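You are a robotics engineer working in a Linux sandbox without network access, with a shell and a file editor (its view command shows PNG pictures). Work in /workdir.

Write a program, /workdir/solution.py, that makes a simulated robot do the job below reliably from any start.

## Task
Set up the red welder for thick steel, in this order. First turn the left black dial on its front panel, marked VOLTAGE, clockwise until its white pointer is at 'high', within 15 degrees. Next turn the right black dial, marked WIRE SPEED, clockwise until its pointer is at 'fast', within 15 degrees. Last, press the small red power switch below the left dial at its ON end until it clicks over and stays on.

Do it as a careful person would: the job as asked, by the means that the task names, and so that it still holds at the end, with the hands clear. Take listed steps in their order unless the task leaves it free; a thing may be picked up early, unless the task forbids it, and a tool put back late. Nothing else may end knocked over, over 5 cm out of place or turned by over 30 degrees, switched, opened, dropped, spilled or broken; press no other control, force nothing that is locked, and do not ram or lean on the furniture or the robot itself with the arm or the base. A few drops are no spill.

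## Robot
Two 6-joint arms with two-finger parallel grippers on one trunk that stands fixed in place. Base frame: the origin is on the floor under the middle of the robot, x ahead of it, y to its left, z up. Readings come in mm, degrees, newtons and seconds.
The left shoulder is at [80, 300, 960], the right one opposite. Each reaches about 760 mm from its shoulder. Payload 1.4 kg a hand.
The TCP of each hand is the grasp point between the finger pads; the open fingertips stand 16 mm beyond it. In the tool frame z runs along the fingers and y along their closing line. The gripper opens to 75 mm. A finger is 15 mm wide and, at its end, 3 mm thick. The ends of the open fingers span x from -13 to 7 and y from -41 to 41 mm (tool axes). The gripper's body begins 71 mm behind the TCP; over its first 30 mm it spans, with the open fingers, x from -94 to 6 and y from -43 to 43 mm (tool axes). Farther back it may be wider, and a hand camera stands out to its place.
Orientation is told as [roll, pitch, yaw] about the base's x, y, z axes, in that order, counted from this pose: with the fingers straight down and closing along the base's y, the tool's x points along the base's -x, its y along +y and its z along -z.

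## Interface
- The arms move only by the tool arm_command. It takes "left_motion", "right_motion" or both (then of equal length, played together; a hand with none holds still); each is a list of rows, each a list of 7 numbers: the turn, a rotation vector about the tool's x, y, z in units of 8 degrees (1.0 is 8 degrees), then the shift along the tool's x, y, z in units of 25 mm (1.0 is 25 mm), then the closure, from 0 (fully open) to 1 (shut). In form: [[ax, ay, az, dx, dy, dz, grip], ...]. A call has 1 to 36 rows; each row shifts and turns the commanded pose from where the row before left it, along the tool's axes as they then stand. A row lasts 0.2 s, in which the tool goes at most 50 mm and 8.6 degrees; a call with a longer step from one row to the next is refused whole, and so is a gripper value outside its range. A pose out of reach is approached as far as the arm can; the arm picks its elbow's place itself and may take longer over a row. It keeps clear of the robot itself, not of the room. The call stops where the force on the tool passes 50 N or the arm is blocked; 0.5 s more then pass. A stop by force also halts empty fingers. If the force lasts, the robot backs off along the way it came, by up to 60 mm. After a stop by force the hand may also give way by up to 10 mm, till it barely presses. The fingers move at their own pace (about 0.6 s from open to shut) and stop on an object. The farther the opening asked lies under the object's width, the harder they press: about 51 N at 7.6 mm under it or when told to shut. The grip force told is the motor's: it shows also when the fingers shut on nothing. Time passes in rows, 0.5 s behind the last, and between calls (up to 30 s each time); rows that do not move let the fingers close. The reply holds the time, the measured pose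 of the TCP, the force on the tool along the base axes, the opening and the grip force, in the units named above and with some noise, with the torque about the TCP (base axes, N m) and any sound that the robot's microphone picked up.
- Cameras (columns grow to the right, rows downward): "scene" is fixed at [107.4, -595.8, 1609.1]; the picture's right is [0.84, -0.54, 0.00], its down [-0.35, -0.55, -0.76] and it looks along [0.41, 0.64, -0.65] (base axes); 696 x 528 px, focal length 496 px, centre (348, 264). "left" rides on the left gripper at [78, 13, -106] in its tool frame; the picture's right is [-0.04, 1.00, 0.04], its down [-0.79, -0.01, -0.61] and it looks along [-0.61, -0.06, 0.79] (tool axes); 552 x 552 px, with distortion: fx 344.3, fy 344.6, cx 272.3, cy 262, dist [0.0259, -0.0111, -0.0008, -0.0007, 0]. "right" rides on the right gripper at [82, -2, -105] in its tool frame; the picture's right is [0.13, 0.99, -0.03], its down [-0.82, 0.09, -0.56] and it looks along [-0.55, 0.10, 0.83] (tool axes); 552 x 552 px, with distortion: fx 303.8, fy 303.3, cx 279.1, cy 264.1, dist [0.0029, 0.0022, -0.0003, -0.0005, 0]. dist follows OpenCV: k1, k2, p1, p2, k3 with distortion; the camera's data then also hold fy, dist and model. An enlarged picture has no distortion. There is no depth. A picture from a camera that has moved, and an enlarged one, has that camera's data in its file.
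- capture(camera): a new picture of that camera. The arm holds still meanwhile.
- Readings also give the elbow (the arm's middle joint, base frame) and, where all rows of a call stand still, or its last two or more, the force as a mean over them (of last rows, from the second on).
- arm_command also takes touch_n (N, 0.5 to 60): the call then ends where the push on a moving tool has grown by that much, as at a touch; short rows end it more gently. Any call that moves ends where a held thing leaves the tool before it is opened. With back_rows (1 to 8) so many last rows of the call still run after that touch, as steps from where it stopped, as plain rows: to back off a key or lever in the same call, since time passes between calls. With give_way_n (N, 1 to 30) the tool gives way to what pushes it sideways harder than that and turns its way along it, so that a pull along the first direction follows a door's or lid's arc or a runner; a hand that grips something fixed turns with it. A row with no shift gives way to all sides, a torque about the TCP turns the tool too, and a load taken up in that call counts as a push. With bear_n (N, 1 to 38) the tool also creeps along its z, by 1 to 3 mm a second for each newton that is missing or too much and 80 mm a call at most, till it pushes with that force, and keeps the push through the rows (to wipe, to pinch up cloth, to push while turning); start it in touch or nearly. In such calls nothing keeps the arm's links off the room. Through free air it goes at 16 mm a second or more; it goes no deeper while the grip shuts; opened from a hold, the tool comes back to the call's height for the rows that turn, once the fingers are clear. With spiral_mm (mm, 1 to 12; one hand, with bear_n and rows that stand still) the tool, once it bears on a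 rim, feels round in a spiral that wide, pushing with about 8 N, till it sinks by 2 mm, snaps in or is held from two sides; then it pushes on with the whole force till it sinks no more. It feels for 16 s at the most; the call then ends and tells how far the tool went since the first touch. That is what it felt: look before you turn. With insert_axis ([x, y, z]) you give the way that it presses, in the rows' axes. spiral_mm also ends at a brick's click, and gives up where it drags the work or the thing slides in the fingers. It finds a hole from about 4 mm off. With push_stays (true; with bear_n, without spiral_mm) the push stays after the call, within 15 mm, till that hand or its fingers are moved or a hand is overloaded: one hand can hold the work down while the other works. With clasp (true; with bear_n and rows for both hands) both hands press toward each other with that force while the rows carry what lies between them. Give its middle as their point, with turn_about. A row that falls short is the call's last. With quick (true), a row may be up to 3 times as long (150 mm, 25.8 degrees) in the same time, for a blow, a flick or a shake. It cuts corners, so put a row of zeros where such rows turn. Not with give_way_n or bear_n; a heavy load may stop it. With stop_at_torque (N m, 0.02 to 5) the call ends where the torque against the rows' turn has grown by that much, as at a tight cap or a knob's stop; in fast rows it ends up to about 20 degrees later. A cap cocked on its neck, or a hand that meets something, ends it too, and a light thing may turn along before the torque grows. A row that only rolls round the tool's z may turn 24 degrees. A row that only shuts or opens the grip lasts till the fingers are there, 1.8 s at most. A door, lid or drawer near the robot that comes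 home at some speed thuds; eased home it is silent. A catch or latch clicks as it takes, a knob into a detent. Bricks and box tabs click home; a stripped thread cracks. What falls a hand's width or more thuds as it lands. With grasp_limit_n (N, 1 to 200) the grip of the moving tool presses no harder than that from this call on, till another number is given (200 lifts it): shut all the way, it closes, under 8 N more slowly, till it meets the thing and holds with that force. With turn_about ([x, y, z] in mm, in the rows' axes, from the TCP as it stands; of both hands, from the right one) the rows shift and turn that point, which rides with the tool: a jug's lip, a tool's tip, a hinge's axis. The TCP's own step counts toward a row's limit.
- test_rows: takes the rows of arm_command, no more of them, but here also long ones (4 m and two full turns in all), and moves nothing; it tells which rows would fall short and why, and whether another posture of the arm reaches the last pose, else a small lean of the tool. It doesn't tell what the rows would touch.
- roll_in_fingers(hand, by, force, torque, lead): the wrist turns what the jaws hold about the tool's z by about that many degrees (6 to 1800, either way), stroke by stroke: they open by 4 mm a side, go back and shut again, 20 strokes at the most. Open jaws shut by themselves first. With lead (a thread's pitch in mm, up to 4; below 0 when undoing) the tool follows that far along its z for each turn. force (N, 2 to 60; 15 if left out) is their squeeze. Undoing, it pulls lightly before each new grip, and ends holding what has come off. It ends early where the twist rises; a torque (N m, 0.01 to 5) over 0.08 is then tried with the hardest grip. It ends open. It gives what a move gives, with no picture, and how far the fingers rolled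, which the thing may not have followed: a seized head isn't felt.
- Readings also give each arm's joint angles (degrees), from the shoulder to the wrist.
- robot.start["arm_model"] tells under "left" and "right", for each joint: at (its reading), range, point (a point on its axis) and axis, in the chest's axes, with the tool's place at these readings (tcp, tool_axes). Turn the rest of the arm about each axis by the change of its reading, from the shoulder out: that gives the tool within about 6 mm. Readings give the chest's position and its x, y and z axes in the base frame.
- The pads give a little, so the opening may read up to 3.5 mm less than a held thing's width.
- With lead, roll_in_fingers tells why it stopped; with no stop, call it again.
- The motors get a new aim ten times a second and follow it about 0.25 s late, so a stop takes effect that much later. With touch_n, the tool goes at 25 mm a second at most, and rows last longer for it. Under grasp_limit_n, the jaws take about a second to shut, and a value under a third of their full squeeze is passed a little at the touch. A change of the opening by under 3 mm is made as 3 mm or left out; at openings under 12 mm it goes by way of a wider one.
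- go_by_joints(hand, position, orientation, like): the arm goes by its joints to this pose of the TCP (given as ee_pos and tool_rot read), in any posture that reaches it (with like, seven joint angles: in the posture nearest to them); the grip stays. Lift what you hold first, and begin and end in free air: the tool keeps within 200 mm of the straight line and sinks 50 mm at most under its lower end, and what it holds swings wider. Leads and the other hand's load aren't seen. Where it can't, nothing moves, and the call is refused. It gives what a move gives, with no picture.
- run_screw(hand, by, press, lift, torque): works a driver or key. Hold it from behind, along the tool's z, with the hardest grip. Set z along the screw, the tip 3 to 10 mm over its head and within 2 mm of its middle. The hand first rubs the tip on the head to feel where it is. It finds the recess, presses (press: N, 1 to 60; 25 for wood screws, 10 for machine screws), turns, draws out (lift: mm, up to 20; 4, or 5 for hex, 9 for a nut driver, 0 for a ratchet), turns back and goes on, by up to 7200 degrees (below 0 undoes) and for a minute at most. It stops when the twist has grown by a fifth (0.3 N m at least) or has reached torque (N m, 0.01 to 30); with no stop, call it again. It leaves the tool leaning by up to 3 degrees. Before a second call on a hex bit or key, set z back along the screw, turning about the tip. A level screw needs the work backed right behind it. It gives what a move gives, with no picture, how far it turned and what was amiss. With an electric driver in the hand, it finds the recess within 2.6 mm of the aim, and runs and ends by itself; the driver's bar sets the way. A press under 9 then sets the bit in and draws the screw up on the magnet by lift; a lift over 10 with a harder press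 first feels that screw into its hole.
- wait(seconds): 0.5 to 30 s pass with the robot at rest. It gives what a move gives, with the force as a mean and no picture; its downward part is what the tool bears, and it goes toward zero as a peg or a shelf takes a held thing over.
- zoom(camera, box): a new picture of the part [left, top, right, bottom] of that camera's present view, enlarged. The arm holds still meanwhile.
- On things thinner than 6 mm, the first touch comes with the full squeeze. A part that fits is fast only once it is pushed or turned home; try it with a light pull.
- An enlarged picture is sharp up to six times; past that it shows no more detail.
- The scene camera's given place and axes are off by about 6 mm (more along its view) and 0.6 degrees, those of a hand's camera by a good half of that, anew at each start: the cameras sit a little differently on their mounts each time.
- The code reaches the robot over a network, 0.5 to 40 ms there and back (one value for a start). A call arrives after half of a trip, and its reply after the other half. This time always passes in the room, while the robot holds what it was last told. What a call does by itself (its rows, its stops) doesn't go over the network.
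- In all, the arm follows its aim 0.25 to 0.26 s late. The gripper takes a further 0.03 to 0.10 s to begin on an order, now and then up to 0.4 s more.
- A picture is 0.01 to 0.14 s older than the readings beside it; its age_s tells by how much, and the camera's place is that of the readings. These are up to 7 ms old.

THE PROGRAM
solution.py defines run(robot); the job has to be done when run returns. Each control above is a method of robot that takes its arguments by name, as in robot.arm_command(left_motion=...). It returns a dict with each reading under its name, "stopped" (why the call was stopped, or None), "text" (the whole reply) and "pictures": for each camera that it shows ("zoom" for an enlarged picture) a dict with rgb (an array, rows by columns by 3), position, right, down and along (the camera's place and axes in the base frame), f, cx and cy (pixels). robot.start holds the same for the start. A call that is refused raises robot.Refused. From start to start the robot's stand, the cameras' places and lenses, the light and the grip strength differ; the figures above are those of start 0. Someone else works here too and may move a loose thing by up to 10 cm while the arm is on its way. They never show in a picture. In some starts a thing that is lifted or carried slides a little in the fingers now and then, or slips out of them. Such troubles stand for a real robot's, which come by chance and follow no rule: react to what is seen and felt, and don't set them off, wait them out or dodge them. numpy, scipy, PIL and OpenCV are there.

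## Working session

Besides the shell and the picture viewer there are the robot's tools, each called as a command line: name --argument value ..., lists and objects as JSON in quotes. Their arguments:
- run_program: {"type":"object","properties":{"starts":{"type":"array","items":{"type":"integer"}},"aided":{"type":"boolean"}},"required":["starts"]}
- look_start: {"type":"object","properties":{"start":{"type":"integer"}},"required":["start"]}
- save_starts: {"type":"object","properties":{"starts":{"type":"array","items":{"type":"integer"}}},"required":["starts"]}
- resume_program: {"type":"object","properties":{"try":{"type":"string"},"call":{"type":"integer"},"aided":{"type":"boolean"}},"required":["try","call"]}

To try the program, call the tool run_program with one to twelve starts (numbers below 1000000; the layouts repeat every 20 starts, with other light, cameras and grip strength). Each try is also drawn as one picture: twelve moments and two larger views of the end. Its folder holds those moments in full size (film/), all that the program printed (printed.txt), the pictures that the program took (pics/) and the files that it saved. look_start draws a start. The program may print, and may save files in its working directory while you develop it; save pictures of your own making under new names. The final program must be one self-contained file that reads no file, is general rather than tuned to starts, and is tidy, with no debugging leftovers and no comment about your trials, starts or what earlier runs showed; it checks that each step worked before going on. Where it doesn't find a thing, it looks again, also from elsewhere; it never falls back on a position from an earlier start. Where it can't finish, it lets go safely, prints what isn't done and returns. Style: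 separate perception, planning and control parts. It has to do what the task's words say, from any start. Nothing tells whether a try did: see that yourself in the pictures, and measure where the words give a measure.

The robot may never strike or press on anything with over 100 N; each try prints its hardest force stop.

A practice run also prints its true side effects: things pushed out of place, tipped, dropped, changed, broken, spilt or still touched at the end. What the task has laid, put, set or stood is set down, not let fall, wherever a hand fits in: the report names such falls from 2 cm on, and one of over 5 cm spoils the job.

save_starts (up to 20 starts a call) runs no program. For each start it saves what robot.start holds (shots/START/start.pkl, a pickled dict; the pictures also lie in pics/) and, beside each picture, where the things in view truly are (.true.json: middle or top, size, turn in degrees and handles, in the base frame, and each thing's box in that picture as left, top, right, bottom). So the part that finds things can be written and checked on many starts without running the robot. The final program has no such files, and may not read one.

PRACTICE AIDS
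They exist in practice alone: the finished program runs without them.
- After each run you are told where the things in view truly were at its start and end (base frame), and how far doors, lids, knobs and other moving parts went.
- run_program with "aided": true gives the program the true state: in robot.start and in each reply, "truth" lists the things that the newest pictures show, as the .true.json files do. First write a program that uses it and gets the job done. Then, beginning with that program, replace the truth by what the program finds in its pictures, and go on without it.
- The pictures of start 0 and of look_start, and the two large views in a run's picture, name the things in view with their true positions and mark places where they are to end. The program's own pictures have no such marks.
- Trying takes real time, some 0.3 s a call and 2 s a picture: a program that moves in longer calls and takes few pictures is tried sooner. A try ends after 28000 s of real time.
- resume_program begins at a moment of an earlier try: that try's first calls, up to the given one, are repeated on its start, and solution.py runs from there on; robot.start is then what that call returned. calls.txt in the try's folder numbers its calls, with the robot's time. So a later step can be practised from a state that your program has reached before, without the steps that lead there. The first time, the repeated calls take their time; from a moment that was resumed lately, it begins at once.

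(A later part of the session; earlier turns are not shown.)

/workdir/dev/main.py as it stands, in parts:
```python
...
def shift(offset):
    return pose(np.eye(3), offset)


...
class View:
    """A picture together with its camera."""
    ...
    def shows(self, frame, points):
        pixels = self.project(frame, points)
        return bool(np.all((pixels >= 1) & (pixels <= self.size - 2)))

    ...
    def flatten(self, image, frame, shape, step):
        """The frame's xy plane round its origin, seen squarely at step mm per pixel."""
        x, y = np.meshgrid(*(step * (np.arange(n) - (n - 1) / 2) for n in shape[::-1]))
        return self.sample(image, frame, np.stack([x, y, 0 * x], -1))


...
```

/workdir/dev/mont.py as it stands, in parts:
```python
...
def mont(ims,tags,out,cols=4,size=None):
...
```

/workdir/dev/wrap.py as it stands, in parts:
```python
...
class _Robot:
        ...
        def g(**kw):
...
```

```bash
cd /workdir && cut -c1-260 runs/006_start0/log.txt
```

```text
1 4.0 find_welder/rise l tip None lag [-0.2  1.2  3.6] -0.2 F [-1.2, -0.3, -5.0] Mx 0.04 op 74.9 0.2 el 64.5 
2 8.1 find_welder/rise r tip None lag [-2.7  0.5  0.4] -0.1 F [-0.8, 1.6, -4.9] Mx -0.02 op 74.9 0.0 el 74.2 
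3 9.8 find_welder/spot/travel l tip None lag [-1.6 -1.3 -0.2] 0.2 F [1.4, -1.4, 0.4] Mx 0.0 op 74.9 0.0 el 66.5 
4  LOOK l 19 s 1.000 dq [ 0.  -0.2 -0.2 -3.  -1.   1.2] mnt [0. 0. 0.] corr [0. 0. 0.] ptr [-30.5, 40.6] False {'volt': -30.0, 'wire': 40.0, 'weld': -12.0} cpu 1.4
5 13.8 survey/go/travel l tip [ -38.9  -30.  -217.3] lag [ 1.5 -3.3 -5.6] -0.0 F [0.5, 0.7, 1.7] Mx 0.09 op 74.9 0.1 el 84.6 
6  LOOK l 18 s 0.969 dq [ 0.   0.1 -0.1 -3.9  0.2  2.2] mnt [ 0.1  0.2 -0.5] corr [0. 0. 0.] ptr [-30.7, 40.9] False {'volt': -30.0, 'wire': 40.0, 'weld': -12.0} cpu 0.2
7 16.8 survey/go/travel l tip [  -3.   -19.8 -179.8] lag [-0.3 -1.6 -2.9] 0.8 F [0.7, 0.0, 0.8] Mx -0.02 op 74.9 0.1 el 52.2 
8  LOOK l 19 s 0.962 dq [ 0.   0.1 -0.  -3.9  0.4  2.3] mnt [-2.7  0.3 -1.3] corr [0. 0. 0.] ptr [-30.3, 40.8] False {'volt': -30.0, 'wire': 40.0, 'weld': -12.0} cpu 0.2
9 18.8 survey/go/travel l tip [ -11.   -13.8 -140.9] lag [-0.3  2.7  5.3] -0.1 F [7.0, -6.9, 1.3] Mx 0.05 op 74.9 0.0 el 91.6 
10  LOOK l 12 s 0.972 dq [-0.   0.1 -0.1 -3.7  0.5  2.3] mnt [-5.5  0.3  1.3] corr [ 0.5 -0.1 -0.4] ptr [None, 40.8] False {'volt': -30.0, 'wire': 40.0, 'weld': -12.0} cpu 0.2
11 23.9 survey/go/travel l tip [   6.4  -16.8 -142.2] lag [ 1.5  1.4 -2.7] -0.4 F [-6.3, 2.9, -2.6] Mx -0.01 op 74.9 0.1 el 63.5 
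12  LOOK l 19 s 0.974 dq [ 0.  -0.  -0.1 -3.7  0.5  2.3] mnt [-4.   1.3  0.3] corr [0. 0. 0.] ptr [-30.2, 41.2] False {'volt': -30.0, 'wire': 40.0, 'weld': -12.0} cpu 0.3
13 26.4 survey/go/travel l tip [ -23.7   -8.7 -107.6] lag [ 0.6 -1.5 -8.1] 0.7 F [0.6, 0.4, 2.4] Mx 0.01 op 74.9 0.1 el 86.6 
14  LOOK l 11 s 0.967 dq [ 0.  -0.  -0.1 -3.8  0.5  2.2] mnt [-5.1  1.6  1.5] corr [-0.9  0.6  0.6] ptr [-30.1, 41.5] False {'volt': -30.0, 'wire': 40.0, 'weld': -12.0} cpu 0.2
15 29.3 survey/go/travel l tip [-19.9   6.7 -89.7] lag [ 2.4 -0.1 -4.6] 0.4 F [-6.1, 4.8, -2.2] Mx -0.12 op 74.9 0.1 el 73.5 
16  LOOK l 12 s 0.971 dq [ 0.  -0.  -0.1 -3.7  0.6  2.3] mnt [-4.8  1.6  0.9] corr [ 0.4  0.  -0.7] ptr [-30.7, 41.1] False {'volt': -30.0, 'wire': 40.0, 'weld': -12.0} cpu 0.3
17  LOOK l 12 s 0.973 dq [-0.  -0.  -0.1 -3.7  0.6  2.3] mnt [-4.7  1.6  0.6] corr [ 0.3 -0.  -0.5] ptr [-30.7, 40.9] False {'volt': -30.0, 'wire': 40.0, 'weld': -12.0} cpu 0.2
   PLAN l VOLTAGE 120.9 cost 1.54 start -93 sweep 121 lean -10 depth 14.5
   PLAN r VOLTAGE 120.9 cost 4.97 start -93 sweep 121 lean -15 depth 12.0
   PLAN l VOLTAGE 120.9 cost 1.54 start -93 sweep 121 lean -10 depth 14.5
18 34.6 turn_dial/go/travel l tip [-49.5  -8.4 -59.2] lag [ 2.1  3.9 -7.8] 0.2 F [4.3, -3.4, 2.4] Mx 0.1 op 74.9 0.1 el 82.5 
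19  LOOK l None s 0.973 dq [-0.  -0.  -0.1 -3.7  0.6  2.3] mnt [-4.7  1.6  0.6] corr [ 0.3 -0.  -0.5] ptr None None {'volt': -30.0, 'wire': 40.0, 'weld': -12.0} cpu 1.3
20 37.4 set_dial/turn_dial/slide l tip [-58.1   3.1 -21.3] lag [ 3.1 -0.1 -4.8] 0.5 F [-6.5, 1.8, -0.3] Mx -0.03 op 74.9 0.1 el 72.9 
21 38.3 turn_dial/settle/slide l tip [-51.9  -0.7  -9.3] lag [ 2.2  1.1 -5.6] 0.2 F [-9.8, 4.4, -1.0] Mx 0.03 op 74.9 0.2 el 66.3 
22 39.0 turn_dial/settle/slide l tip [-52.2  -1.5  -9.3] lag [ 1.2  1.9 -6.8] 0.3 F [1.5, -1.9, 0.6] Mx 0.02 op 74.9 0.1 el 66.9 
23 39.7 turn_dial/settle/slide l tip [-52.6   3.6  -9.9] lag [ 1.   2.3 -3.1] 0.0 F [1.2, -1.5, 1.4] Mx 0.0 op 74.9 0.0 el 67.8 
24 40.4 turn_dial/settle/slide l tip [-53.    3.6  -9.9] lag [0.7 2.5 0.5] -0.2 F [-3.3, 1.0, -0.8] Mx -0.03 op 74.9 0.0 el 67.7 
25 41.1 turn_dial/settle/slide l tip [-53.4   2.8 -10. ] lag [0.6 2.3 3.4] -0.2 F [1.1, -0.8, -0.4] Mx 0.02 op 74.9 0.1 el 67.8 
26 41.8 turn_dial/settle/slide l tip [-53.1   3.1 -10. ] lag [0.4 2.4 6.6] -0.3 F [-2.0, 0.1, -1.6] Mx -0.03 op 74.9 0.1 el 67.7 
27 42.5 turn_dial/settle/slide l tip [-53.4   3.6  -9.6] lag [-0.   2.1 10.3] -0.5 F [-1.9, 0.9, -2.4] Mx -0.03 op 74.9 0.1 el 67.7 
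28 44.1 set_dial/turn_dial/set_grip l tip [-53.3  -0.7  -9.4] lag [-0.4  2.3  6.2] 0.2 F [-1.0, 0.1, 1.0] Mx -0.07 op 36.6 50.7 el 67.5 
29 50.2 set_dial/turn_dial/roll_on l tip [-54.    0.6 -10.8] lag [ 0.4  1.5 -0.6] 0.7 F [-3.3, 1.0, 0.0] Mx -0.1 op 36.6 51.5 el 63.8 {'heard': 'click, click'}
30 50.9 set_dial/turn_dial/relax l tip [-53.8   0.6 -10.6] lag [-0.2  0.1  0. ] 0.1 F [-5.3, 2.9, -0.6] Mx 0.07 op 36.6 51.0 el 63.8 
31 52.2 set_dial/turn_dial/set_grip l tip [-53.5   0.4 -10.9] lag [ 0.1  0.4 -0.1] 0.1 F [0.0, 0.5, -0.3] Mx 0.02 op 74.6 0.1 el 63.8 
32 54.1 set_dial/turn_dial/withdraw l tip [-52.8   9.  -57.7] lag [-2.9  0.2  8.3] -0.2 F [6.0, -2.6, 0.2] Mx -0.02 op 74.6 0.1 el 80.5 
33  LOOK l 11 s 0.965 dq [-0.   0.1 -0.1 -3.9  0.5  2.2] mnt [-5.   1.4  1.3] corr [-1.   0.5  1. ] ptr [91.5, None] False {'volt': 89.9, 'wire': 40.0, 'weld': -12.0} cpu 0.4
34  LOOK l 11 s 0.961 dq [ 0.   0.1 -0.1 -3.9  0.5  2.2] mnt [-5.2  1.3  1.6] corr [-0.7  0.3  0.7] ptr [91.5, None] False {'volt': 89.9, 'wire': 40.0, 'weld': -12.0} cpu 0.4
35 57.0 missing_turn/go/travel l tip [  29.6   -4.1 -109. ] lag [-0.  -1.7 -7.5] 0.1 F [2.1, -0.4, 1.2] Mx 0.03 op 74.6 0.1 el 49.1 
36  LOOK l 13 s 0.964 dq [ 0.   0.2 -0.2 -3.9  0.4  2.2] mnt [-5.   1.5  1.2] corr [-1.4  0.9  1.5] ptr [90.9, 41.1] False {'volt': 89.9, 'wire': 40.0, 'weld': -12.0} cpu 0.4
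   PLAN l WIRE SPEED 76.1 cost 5.82 start 51 sweep 38 lean -30 depth 14.3
   PLAN r WIRE SPEED 76.1 cost 1.14 start -33 sweep 76 lean -5 depth 14.4
37 59.0 park/go/travel l tip [  29.3    1.  -199.4] lag [-1.9  0.4  4.1] -0.5 F [0.9, 0.3, -0.1] Mx 0.03 op 74.6 0.1 el 75.6 
38 62.9 employ/park/travel l tip [-336.6 -143.3 -355.7] lag [-2.6  1.5  3.3] 0.1 F [0.5, -2.1, -1.5] Mx 0.02 op 74.6 0.1 el 73.7 
39 64.7 employ/spot/travel r tip [ 165.  -129.  -405.1] lag [1.8 3.3 2. ] -0.2 F [-2.7, -2.5, -7.5] Mx -0.04 op 74.9 0.1 el 67.1 
40  LOOK r 20 s 1.000 dq [-0.  -0.1 -0.1 -0.8  0.2 -0.4] mnt [0. 0. 0.] corr [0. 0. 0.] ptr [90.6, 41.3] False {'volt': 89.9, 'wire': 40.0, 'weld': -12.0} cpu 1.6
41 68.8 survey/go/travel r tip [  38.3  -30.4 -217.6] lag [ 1.4  3.1 -6.3] -0.1 F [-1.3, -0.8, 1.9] Mx -0.07 op 74.9 0.0 el 87.6 
42  LOOK r 20 s 0.965 dq [ 0.   0.   0.  -0.5 -1.7 -2. ] mnt [ 0.1 -0.  -0.2] corr [0. 0. 0.] ptr [91.2, 41.4] False {'volt': 89.9, 'wire': 40.0, 'weld': -12.0} cpu 0.2
43 71.7 survey/go/travel r tip [   4.3  -17.1 -182.4] lag [ 1.   2.9 -0.7] -0.2 F [-5.2, -8.4, -3.5] Mx 0.03 op 74.9 0.1 el 78.9 
44  LOOK r 21 s 0.961 dq [-0.   0.1 -0.  -0.4 -1.9 -2. ] mnt [-1.7  0.4 -0.7] corr [0. 0. 0.] ptr [90.8, 41.6] False {'volt': 89.9, 'wire': 40.0, 'weld': -12.0} cpu 0.2
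45 73.8 survey/go/travel r tip [  11.8  -13.5 -140. ] lag [-0.8 -2.   5.4] -0.3 F [4.6, 4.3, 2.0] Mx -0.05 op 74.9 0.1 el 99.6 
46  LOOK r 14 s 0.972 dq [ 0.  -0.  -0.1 -0.2 -1.7 -2.1] mnt [-6.   0.   4.6] corr [-1.4 -0.  -0.3] ptr [91.2, 41.0] False {'volt': 89.9, 'wire': 40.0, 'weld': -12.0} cpu 0.2
47 79.0 survey/go/travel r tip [  -6.   -17.7 -142.2] lag [ 2.  -0.5 -3.9] 0.4 F [-5.7, -3.7, -4.7] Mx 0.0 op 74.9 0.1 el 68.7 
48  LOOK r 21 s 0.973 dq [ 0.   0.  -0.1 -0.3 -1.7 -2.2] mnt [-5.1 -1.1  4.1] corr [0. 0. 0.] ptr [90.8, 40.6] False {'volt': 89.9, 'wire': 40.0, 'weld': -12.0} cpu 0.2
49 81.2 survey/go/travel r tip [  23.8   -9.  -107.2] lag [-0.1  1.8 -8.5] -0.5 F [3.1, 1.4, 3.5] Mx -0.01 op 74.9 0.1 el 94.5 
50  LOOK r 15 s 0.963 dq [ 0.   0.  -0.1 -0.3 -1.9 -2.2] mnt [-6.6 -0.7  7.7] corr [1.2 0.1 0.8] ptr [91.3, 41.4] False {'volt': 89.9, 'wire': 40.0, 'weld': -12.0} cpu 0.3
51 84.2 survey/go/travel r tip [ 20.    7.6 -89.1] lag [ 1.6  0.8 -3.9] -0.4 F [-5.5, -2.9, -0.6] Mx 0.04 op 74.9 0.1 el 81.7 
52  LOOK r 17 s 0.966 dq [ 0.   0.  -0.1 -0.3 -1.9 -2.2] mnt [-6.4 -0.7  7.3] corr [-0.1 -0.2 -0.5] ptr [91.2, 41.1] False {'volt': 89.9, 'wire': 40.0, 'weld': -12.0} cpu 0.2
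   PLAN r WIRE SPEED 76.1 cost 1.04 start -38 sweep 76 lean -5 depth 14.4
53 86.7 turn_dial/go/travel r tip [ 55.7  -2.  -58.5] lag [ 2.3 -0.7 -3.7] -0.2 F [-4.2, -0.9, 1.0] Mx 0.01 op 74.9 0.1 el 81.1 
54  LOOK r 15 s 0.970 dq [-0.  -0.  -0.1 -0.2 -1.9 -2.2] mnt [-6.2 -0.7  6.7] corr [-0.3 -0.  -0.1] ptr [None, 41.9] False {'volt': 89.9, 'wire': 40.0, 'weld': -12.0} cpu 0.3
55 88.5 set_dial/turn_dial/slide r tip [ 57.2   0.1 -20.2] lag [ 2.4 -0.  -5.3] -0.5 F [-8.2, -4.7, -1.5] Mx 0.06 op 74.9 0.2 el 68.0 
56 89.4 turn_dial/settle/slide r tip [56.5  0.4 -9.7] lag [ 2.5 -0.1 -6.8] -0.5 F [-7.1, -3.5, -0.2] Mx 0.05 op 74.9 0.0 el 62.7 
57 90.1 turn_dial/settle/slide r tip [56.4  0.4 -9.8] lag [ 2.7 -0.2 -8.2] -0.5 F [-6.3, -2.3, -1.0] Mx -0.03 op 74.9 0.0 el 62.8 
58 90.8 turn_dial/settle/slide r tip [57.   3.2 -8.9] lag [ 2.   0.2 -7. ] -0.5 F [-10.3, -5.2, -0.9] Mx 0.05 op 74.9 0.1 el 62.8 
59 91.5 turn_dial/settle/slide r tip [56.6  3.9 -8.9] lag [ 1.3  0.3 -5. ] -0.4 F [-7.6, -3.3, -0.8] Mx 0.05 op 74.9 0.0 el 62.7 
60 92.3 turn_dial/settle/slide r tip [56.4  3.6 -9. ] lag [ 0.8  0.2 -3.4] -0.3 F [-2.5, -1.8, -0.3] Mx 0.02 op 74.9 0.1 el 62.7 
61 93.0 turn_dial/settle/slide r tip [56.3  3.4 -9.1] lag [ 0.5 -0.1 -2. ] -0.2 F [-0.9, 0.1, -1.1] Mx 0.02 op 74.9 0.0 el 62.7 
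62 93.7 turn_dial/settle/slide r tip [56.4  3.3 -9. ] lag [-0.  -0.2 -0.7] -0.0 F [-2.1, -0.1, 0.0] Mx 0.02 op 74.9 0.1 el 62.7 
63 95.0 set_dial/turn_dial/set_grip r tip [57.4  2.  -8.8] lag [-0.3  0.7 -1.8] -0.1 F [-0.1, 0.2, 0.0] Mx 0.02 op 37.0 51.1 el 62.8 
64 100.1 set_dial/turn_dial/roll_on r tip [54.2  2.3 -8.3] lag [-1.3  0.4  0.3] 1.6 F [1.9, 1.4, 1.4] Mx -0.12 op 37.0 51.5 el 67.5 
65 100.8 set_dial/turn_dial/relax r tip [53.8  2.6 -8.3] lag [ 0.1 -0.4  0.3] 0.1 F [-7.4, -2.4, -1.0] Mx 0.11 op 37.0 51.1 el 67.4 
66 103.0 set_dial/turn_dial/set_grip r tip [52.9  2.7 -8.7] lag [ 0.6 -1.2  0.4] 0.1 F [0.6, 0.2, -0.3] Mx 0.0 op 74.9 0.0 el 67.4 
67 104.9 set_dial/turn_dial/withdraw r tip [ 53.5  12.1 -56.8] lag [-3.9  0.1  8.8] 0.3 F [6.8, 3.7, 0.8] Mx 0.0 op 74.9 0.1 el 85.7 
68  LOOK r 9 s 0.963 dq [-0.   0.1 -0.2 -0.3 -1.9 -2.3] mnt [-7.  -0.9  7.5] corr [1.1 0.7 0.5] ptr [91.2, 116.0] False {'volt': 89.9, 'wire': 114.7, 'weld': -12.0} cpu 0.3
   PLAN press l ('0.20', array([-0., 10.,  0.]))
   PLAN press r ('1.52', array([ 0.,  0., 45.]))
69 106.3 employ/park/withdraw r tip [ 56.   19.6 -57.9] lag [-3.3  0.3  5.7] 0.3 F [8.1, 4.3, -0.3] Mx -0.02 op 74.9 0.1 el 86.8 
70 107.6 park/go/travel r tip [  56.2   25.6 -146.7] lag [-4.4 -0.4  5.7] 0.2 F [7.7, 4.1, 0.2] Mx -0.04 op 74.9 0.0 el 111.2 
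71 111.1 employ/park/travel r tip [ 284.  -129.6 -420.6] lag [-4.1 -0.3  1.5] -0.3 F [0.1, 0.1, -3.9] Mx -0.02 op 74.9 0.0 el 72.7 
   PLAN press l ('0.20', array([-0., 10.,  0.]))
72 115.4 switch_on/go/travel l tip [ -61.8   77.1 -104.8] lag [-1.3 -2.1 -7.7] -0.1 F [-1.9, 2.4, 2.7] Mx 0.09 op 0.0 39.1 el 88.8 
73  LOOK l 16 s 0.965 dq [-0.   0.2 -0.3 -3.9  0.4  2.3] mnt [-5.   1.5  1.2] corr [0. 0. 0.] ptr [None, 115.7] False {'volt': 89.9, 'wire': 114.7, 'weld': -12.0} cpu 0.3
74 116.8 switch_on/go/travel l tip [-59.7  78.8 -55.8] lag [ 1.1  0.4 -6. ] 0.4 F [-5.8, 2.4, 0.3] Mx -0.08 op 0.0 38.7 el 75.0 
75  LOOK l 12 s 0.970 dq [ 0.   0.1 -0.2 -3.8  0.4  2.2] mnt [-4.4  1.5  0.4] corr [ 1.1 -0.6 -1.1] ptr [None, 115.6] False {'volt': 89.9, 'wire': 114.7, 'weld': -12.0} cpu 0.4
76 118.5 switch_on/settle/slide l tip [-58.3  86.  -33.6] lag [ 2.9  1.6 -5.2] 0.3 F [-12.9, 6.6, -1.8] Mx -0.05 op 0.0 39.6 el 67.1 
77 119.2 switch_on/settle/slide l tip [-59.5  84.1 -31.2] lag [ 2.5  1.7 -6. ] 0.5 F [-6.3, 2.4, -1.5] Mx -0.02 op 0.0 38.9 el 66.4 
78  LOOK l 9 s 0.972 dq [ 0.   0.1 -0.2 -3.8  0.4  2.2] mnt [-4.1  1.5  0.2] corr [ 1.   0.3 -0.5] ptr [None, 115.5] False {'volt': 89.9, 'wire': 114.7, 'weld': -12.0} cpu 0.6
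79 120.8 switch_on/settle/slide l tip [-60.   84.  -18.5] lag [ 2.   0.9 -6.8] 0.7 F [-9.2, 3.9, -1.5] Mx -0.05 op 0.0 39.1 el 61.6 
80 121.5 switch_on l tip [-59.5  83.7 -16.8] lag [ 2.3  1.4 -7. ] 0.7 F [-9.3, 3.0, -0.6] Mx -0.09 op 0.0 39.7 el 60.6 
81 122.2 switch_on l tip [-59.7  83.3 -16.7] lag [ 4.3  1.5 -7.7] 0.2 F [-11.2, 3.7, 0.1] Mx -0.15 op 0.0 39.3 el 59.6 
82 122.9 switch_on l tip [-59.7  80.8 -13.6] lag [  3.2   1.4 -10. ] 0.3 F [-3.9, 0.9, 1.1] Mx 0.05 op 0.0 39.5 el 58.3 {'heard': 'click'}
84 124.8 switch_on/withdraw l tip [-60.6  89.1 -59.1] lag [-1.3 -1.2  7.9] -0.8 F [6.4, -4.5, -0.7] Mx 0.06 op 0.0 39.4 el 75.6 
85  LOOK l 10 s 0.970 dq [ 0.   0.1 -0.2 -3.8  0.4  2.2] mnt [-4.4  1.5  0.5] corr [-1.   0.2  1.1] ptr [None, 115.4] False {'volt': 89.9, 'wire': 114.7, 'weld': 11.9} cpu 0.6
86 126.4 switch_on/go/travel l tip [ -58.2   91.2 -102.4] lag [-3.4  0.7  6. ] -0.7 F [7.2, -4.5, 0.4] Mx 0.11 op 0.0 39.1 el 88.4 
87  LOOK l 14 s 0.971 dq [-0.   0.2 -0.3 -3.8  0.4  2.2] mnt [-4.4  1.5  0.5] corr [0. 0. 0.] ptr [None, 115.3] False {'volt': 89.9, 'wire': 114.7, 'weld': 11.9} cpu 0.4
88 128.1 park/go/travel l tip [ -56.   94. -196.] lag [-0.4  1.1  2.9] -0.9 F [6.0, -3.8, -1.0] Mx 0.06 op 74.6 0.1 el 107.6 
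89 131.8 let_go/park/travel l tip [-333.8 -144.5 -357.9] lag [-0.5  1.6  1.9] 0.1 F [0.1, -1.6, -2.4] Mx -0.03 op 74.6 0.0 el 73.5 
```

View /workdir/runs/006_start0/film.png

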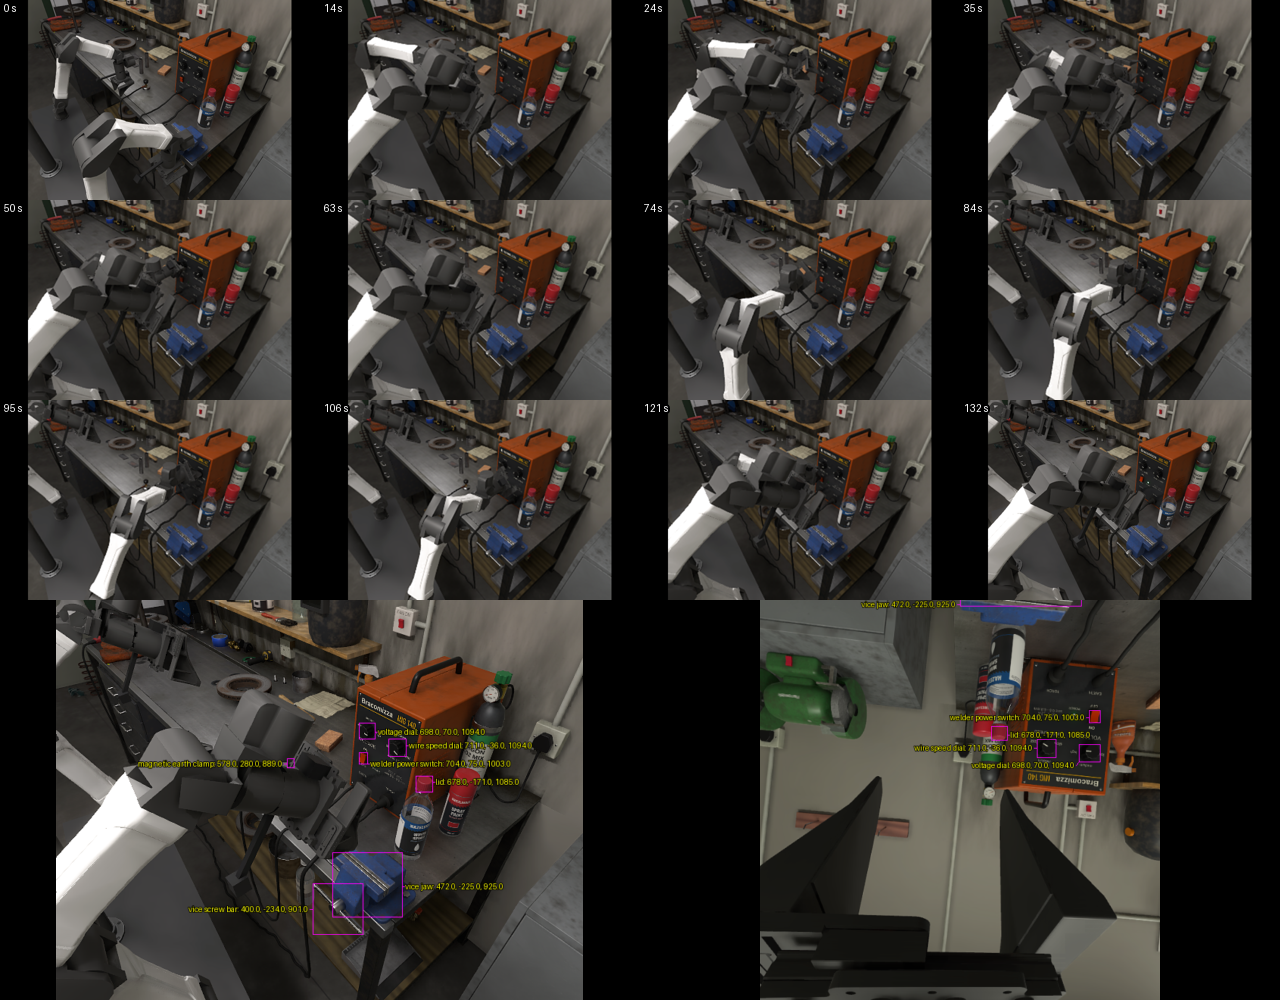

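```bash
cd /workdir && cat dev/mont.py && cat > dev/t13.py <<'E'
import sys, pickle, glob, json, numpy as np, cv2
sys.path.insert(0,'dev')
from main import *
from mont import mont
from PIL import Image
def load(run):
    L=pickle.load(open(f'{run}/log.pkl','rb'))
    looks=[l for l in L if l['kind']=='look']
    files=sorted(f for f in glob.glob(f'{run}/pics/*.png') if not f.split('/')[-1].startswith('000'))
    out=[]
    for f in files:
        j=json.load(open(f[:-4]+'.json'))
        out.append((f,j))
    return looks,out
if __name__=='__main__':
    looks,out=load('runs/006_start0')
    print(len(looks),len(out)); print(out[0][1])
    ims=[np.array(Image.open(f).convert('RGB')) for f,j in out[-6:]]
    mont(ims,[f[-12:] for f,j in out[-6:]],'/tmp/a.png',3,552)
E
python3 dev/t13.py
```

```text
import pickle,sys,cv2,numpy as np
def mont(ims,tags,out,cols=4,size=None):
    g=[]
    for im,t in zip(ims,tags):
        im=np.ascontiguousarray(im).copy()
        if im.ndim==2: im=cv2.cvtColor(im,cv2.COLOR_GRAY2RGB)
        if size: im=cv2.resize(im,size,interpolation=cv2.INTER_AREA)
        cv2.putText(im,str(t),(5,20),0,.6,(255,255,0),2); g.append(im)
    while len(g)%cols: g.append(g[0]*0)
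    cv2.imwrite(out,np.vstack([np.hstack(g[i:i+cols]) for i in range(0,len(g),cols)])[...,::-1])
if __name__=='__main__':
    L=pickle.load(open(sys.argv[1]+'/log.pkl','rb'))
    L=L[int(sys.argv[2]):int(sys.argv[3])]
    mont([l['pic']['rgb'] for l in L],[l['tag'] for l in L],'pics/m.png',size=(480,480))
26 27
{'position': [248.7, 262.9, 1226.2], 'right': [0.5116, 0.8591, 0.0123], 'down': [-0.0494, 0.015, 0.9987], 'along': [0.8578, -0.5115, 0.0502], 'f': 344.3, 'cx': 272.3, 'cy': 262.0, 'fy': 344.6, 'dist': [0.0259, -0.0111, -0.0008, -0.0007, 0], 'model': 'radial', 'age_s': 0.065}Traceback (most recent call last):
  File "/workdir/dev/t13.py", line 19, in <module>
    mont(ims,[f[-12:] for f,j in out[-6:]],'/tmp/a.png',3,552)
    ~~~~^^^^^^^^^^^^^^^^^^^^^^^^^^^^^^^^^^^^^^^^^^^^^^^^^^^^^^
  File "/workdir/dev/mont.py", line 7, in mont
    if size: im=cv2.resize(im,size,interpolation=cv2.INTER_AREA)
                ~~~~~~~~~~^^^^^^^^^^^^^^^^^^^^^^^^^^^^^^^^^^^^^^
cv2.error: OpenCV(4.12.0) :-1: error: (-5:Bad argument) in function 'resize'
> Overload resolution failed:
>  - Can't parse 'dsize'. Input argument doesn't provide sequence protocol
>  - Can't parse 'dsize'. Input argument doesn't provide sequence protocol
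```

View /tmp/a.png

```text
The path /tmp/a.png does not exist. Please provide a valid path.
```

```bash
cd /workdir && sed -i 's/,3,552)/,3,(552,552))/; s/ims=\[np.array(Image.open(f).convert(.RGB.))/ims=[np.array(Image.open(f).convert("RGB"))[::-1,::-1]/' dev/t13.py && python3 dev/t13.py
```

```text
26 27
{'position': [248.7, 262.9, 1226.2], 'right': [0.5116, 0.8591, 0.0123], 'down': [-0.0494, 0.015, 0.9987], 'along': [0.8578, -0.5115, 0.0502], 'f': 344.3, 'cx': 272.3, 'cy': 262.0, 'fy': 344.6, 'dist': [0.0259, -0.0111, -0.0008, -0.0007, 0], 'model': 'radial', 'age_s': 0.065}
```

View /tmp/a.png

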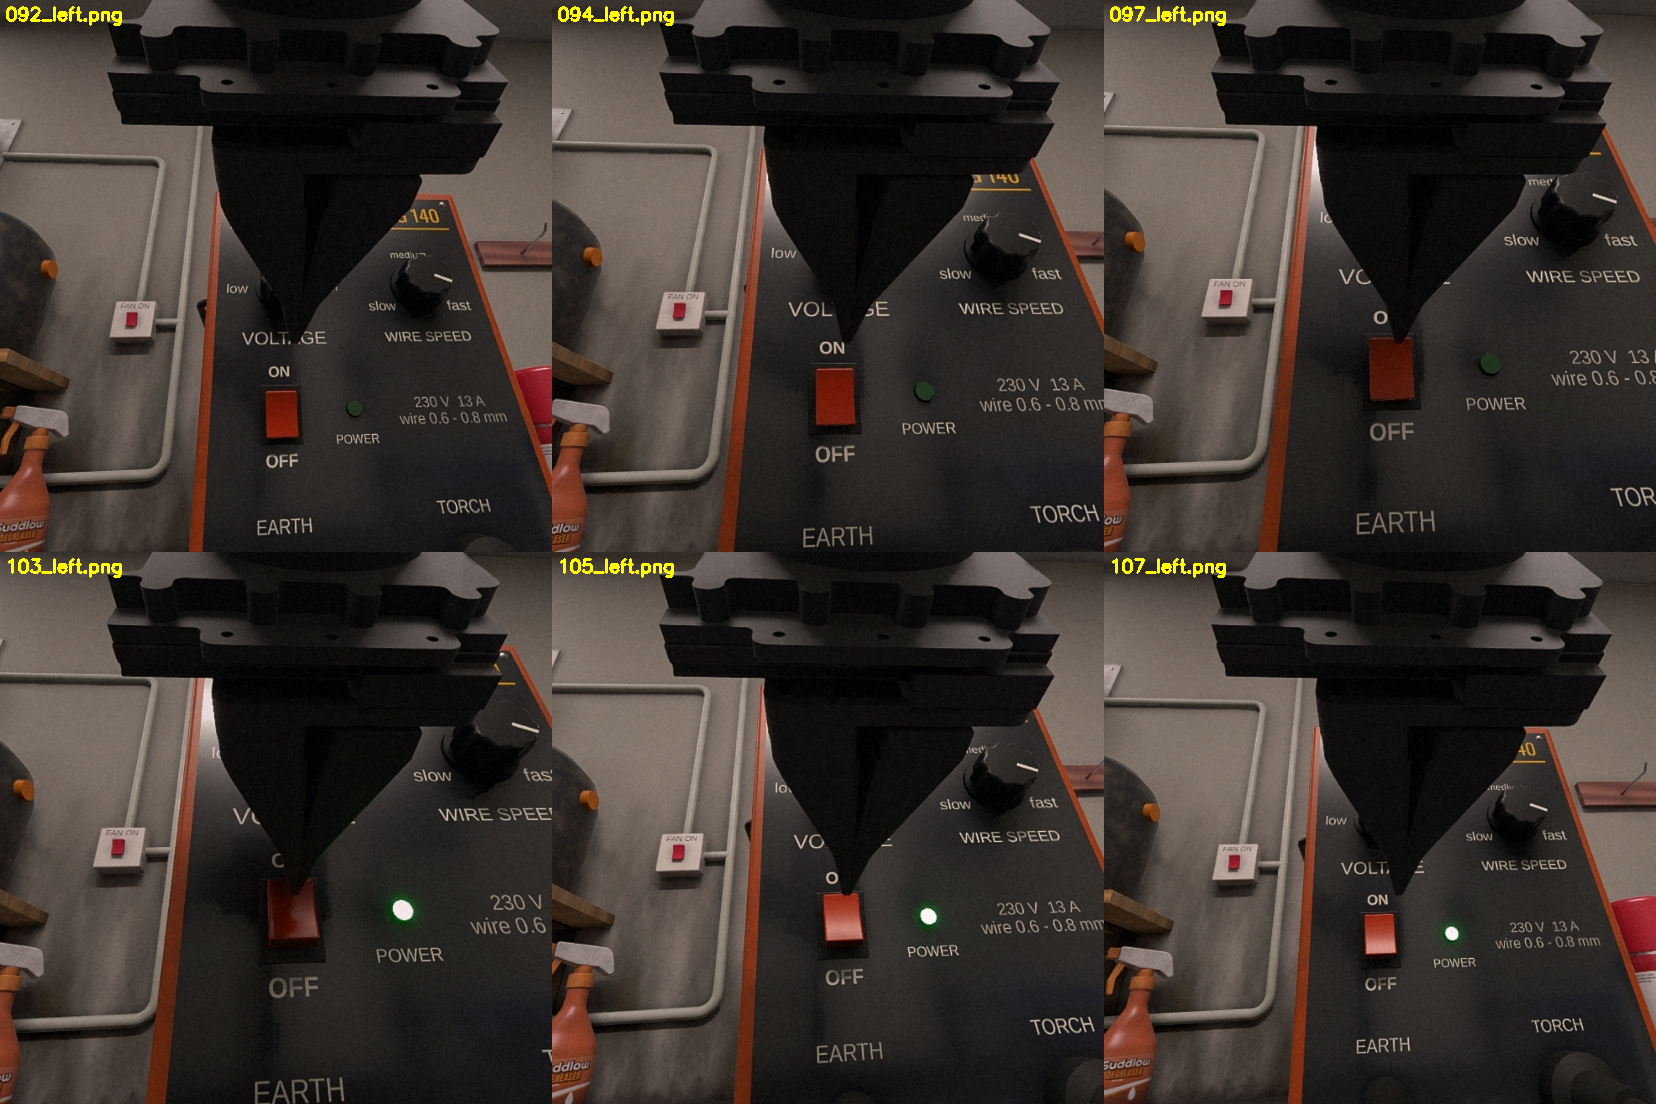

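```bash
cd /workdir && cat > dev/t14.py <<'E'
import sys, pickle, glob, json, numpy as np, cv2
sys.path.insert(0,'dev')
from main import *
from mont import mont
from PIL import Image
np.set_printoptions(precision=2,suppress=True,linewidth=200)
C=pickle.load(open('dev/cal.pkl','rb'))
print(type(C), len(C), (C[0].keys() if isinstance(C,list) else list(C.keys())[:5]))
E
python3 dev/t14.py; sed -n 1,30p dev/t9.py
```

```text
<class 'list'> 152 dict_keys(['tag', 'hand', 'pic', 'T', 'cmd', 'opening', 'q', 'truth', 'run', 'CT', 'M'])
import pickle,sys,time,re,warnings
warnings.simplefilter('ignore')
sys.path.insert(0,'dev')
W=pickle.load(open('dev/words.pkl','rb'))
s=open('dev/per.py').read()
s=re.sub(r'WORDS = \[.*?\n\]','WORDS = [\n'+'\n'.join(f'    ("{w[0]}", {w[1]:.2f}, {w[2]:.2f}, {w[3]}, {w[4]}),' for w in W)+'\n]',s,flags=re.S,count=1)
open('dev/per.py','w').write(s)
from per import *
from mont import mont
D=pickle.load(open('dev/cal.pkl','rb'));D=[d for d in D if d['tag'] not in('look','look2')]
V=[View(d['pic']) for d in D]
ims=[];tags=[]
for x0,y0,zs in((-85,-30,(-24,-25,-26,-27,-28,-29)),(25,-30,(-24,-25,-26,-27,-28,-29)),(-90,65,(-8,-10,-12,-14,-16,-18))):
  for z in zs:
    A=np.array([v.flatten(d['CT'],x0,y0,300,300,.2,z,border=np.nan) for d,v in zip(D,V)])
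    a=np.nan_to_num(np.nanmean(A,0));ims.append(np.clip(a*2,0,255).astype(np.uint8));tags.append(f'{z} {a[70:230,70:230].max():.0f}')
mont(ims,tags,'pics/m.png',6)
```

```bash
cd /workdir && cat > dev/t14.py <<'E'
import sys, pickle, glob, json, numpy as np, cv2
sys.path.insert(0,'dev')
from main import *
from mont import mont
from PIL import Image
np.set_printoptions(precision=2,suppress=True,linewidth=200)
C=pickle.load(open('dev/cal.pkl','rb'))
def stats(view,panel,z=-3):
    lens=panel@shift([-9.8,95.2,z])
    if not view.shows(lens,[[-5,-5,0],[5,5,0],[-5,5,0],[5,-5,0]]): return None
    patch=view.flatten(view.rgb,lens,(49,49),.5)
    r=np.hypot(*(np.indices((49,49))-24))*.5
    return patch,np.median(patch[r<3],0),np.median(patch[r>10],0)
ims=[];tags=[]
for d in C:
    if d['CT'] is None: continue
    s=stats(View(d['pic']),d['CT'])
    if s is None: continue
    p,i,a=s; g=(i+10)/(a+10)
    ims.append(cv2.resize(p,(120,120)).astype(np.uint8)); tags.append('%.2f %d'%(g[1]/g[0],i[1]-a[1]))
L=[l for l in pickle.load(open('runs/006_start0/log.pkl','rb')) if l['kind']=='look']
F=[f for f in sorted(glob.glob('runs/006_start0/pics/*.png'))[3:] if '103' not in f]
for l,f in zip(L,F):
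    if l['panel'] is None: continue
    j=json.load(open(f[:-4]+'.json')); j['rgb']=np.array(Image.open(f).convert('RGB'))
    s=stats(View(j),l['panel'])
    if s is None: continue
    p,i,a=s; g=(i+10)/(a+10)
    ims.append(cv2.resize(p,(120,120)).astype(np.uint8)); tags.append('%.2f %d'%(g[1]/g[0],i[1]-a[1]))
mont(ims,tags,'/tmp/a.png',14)
E
python3 dev/t14.py
```

```text
(no output)
```

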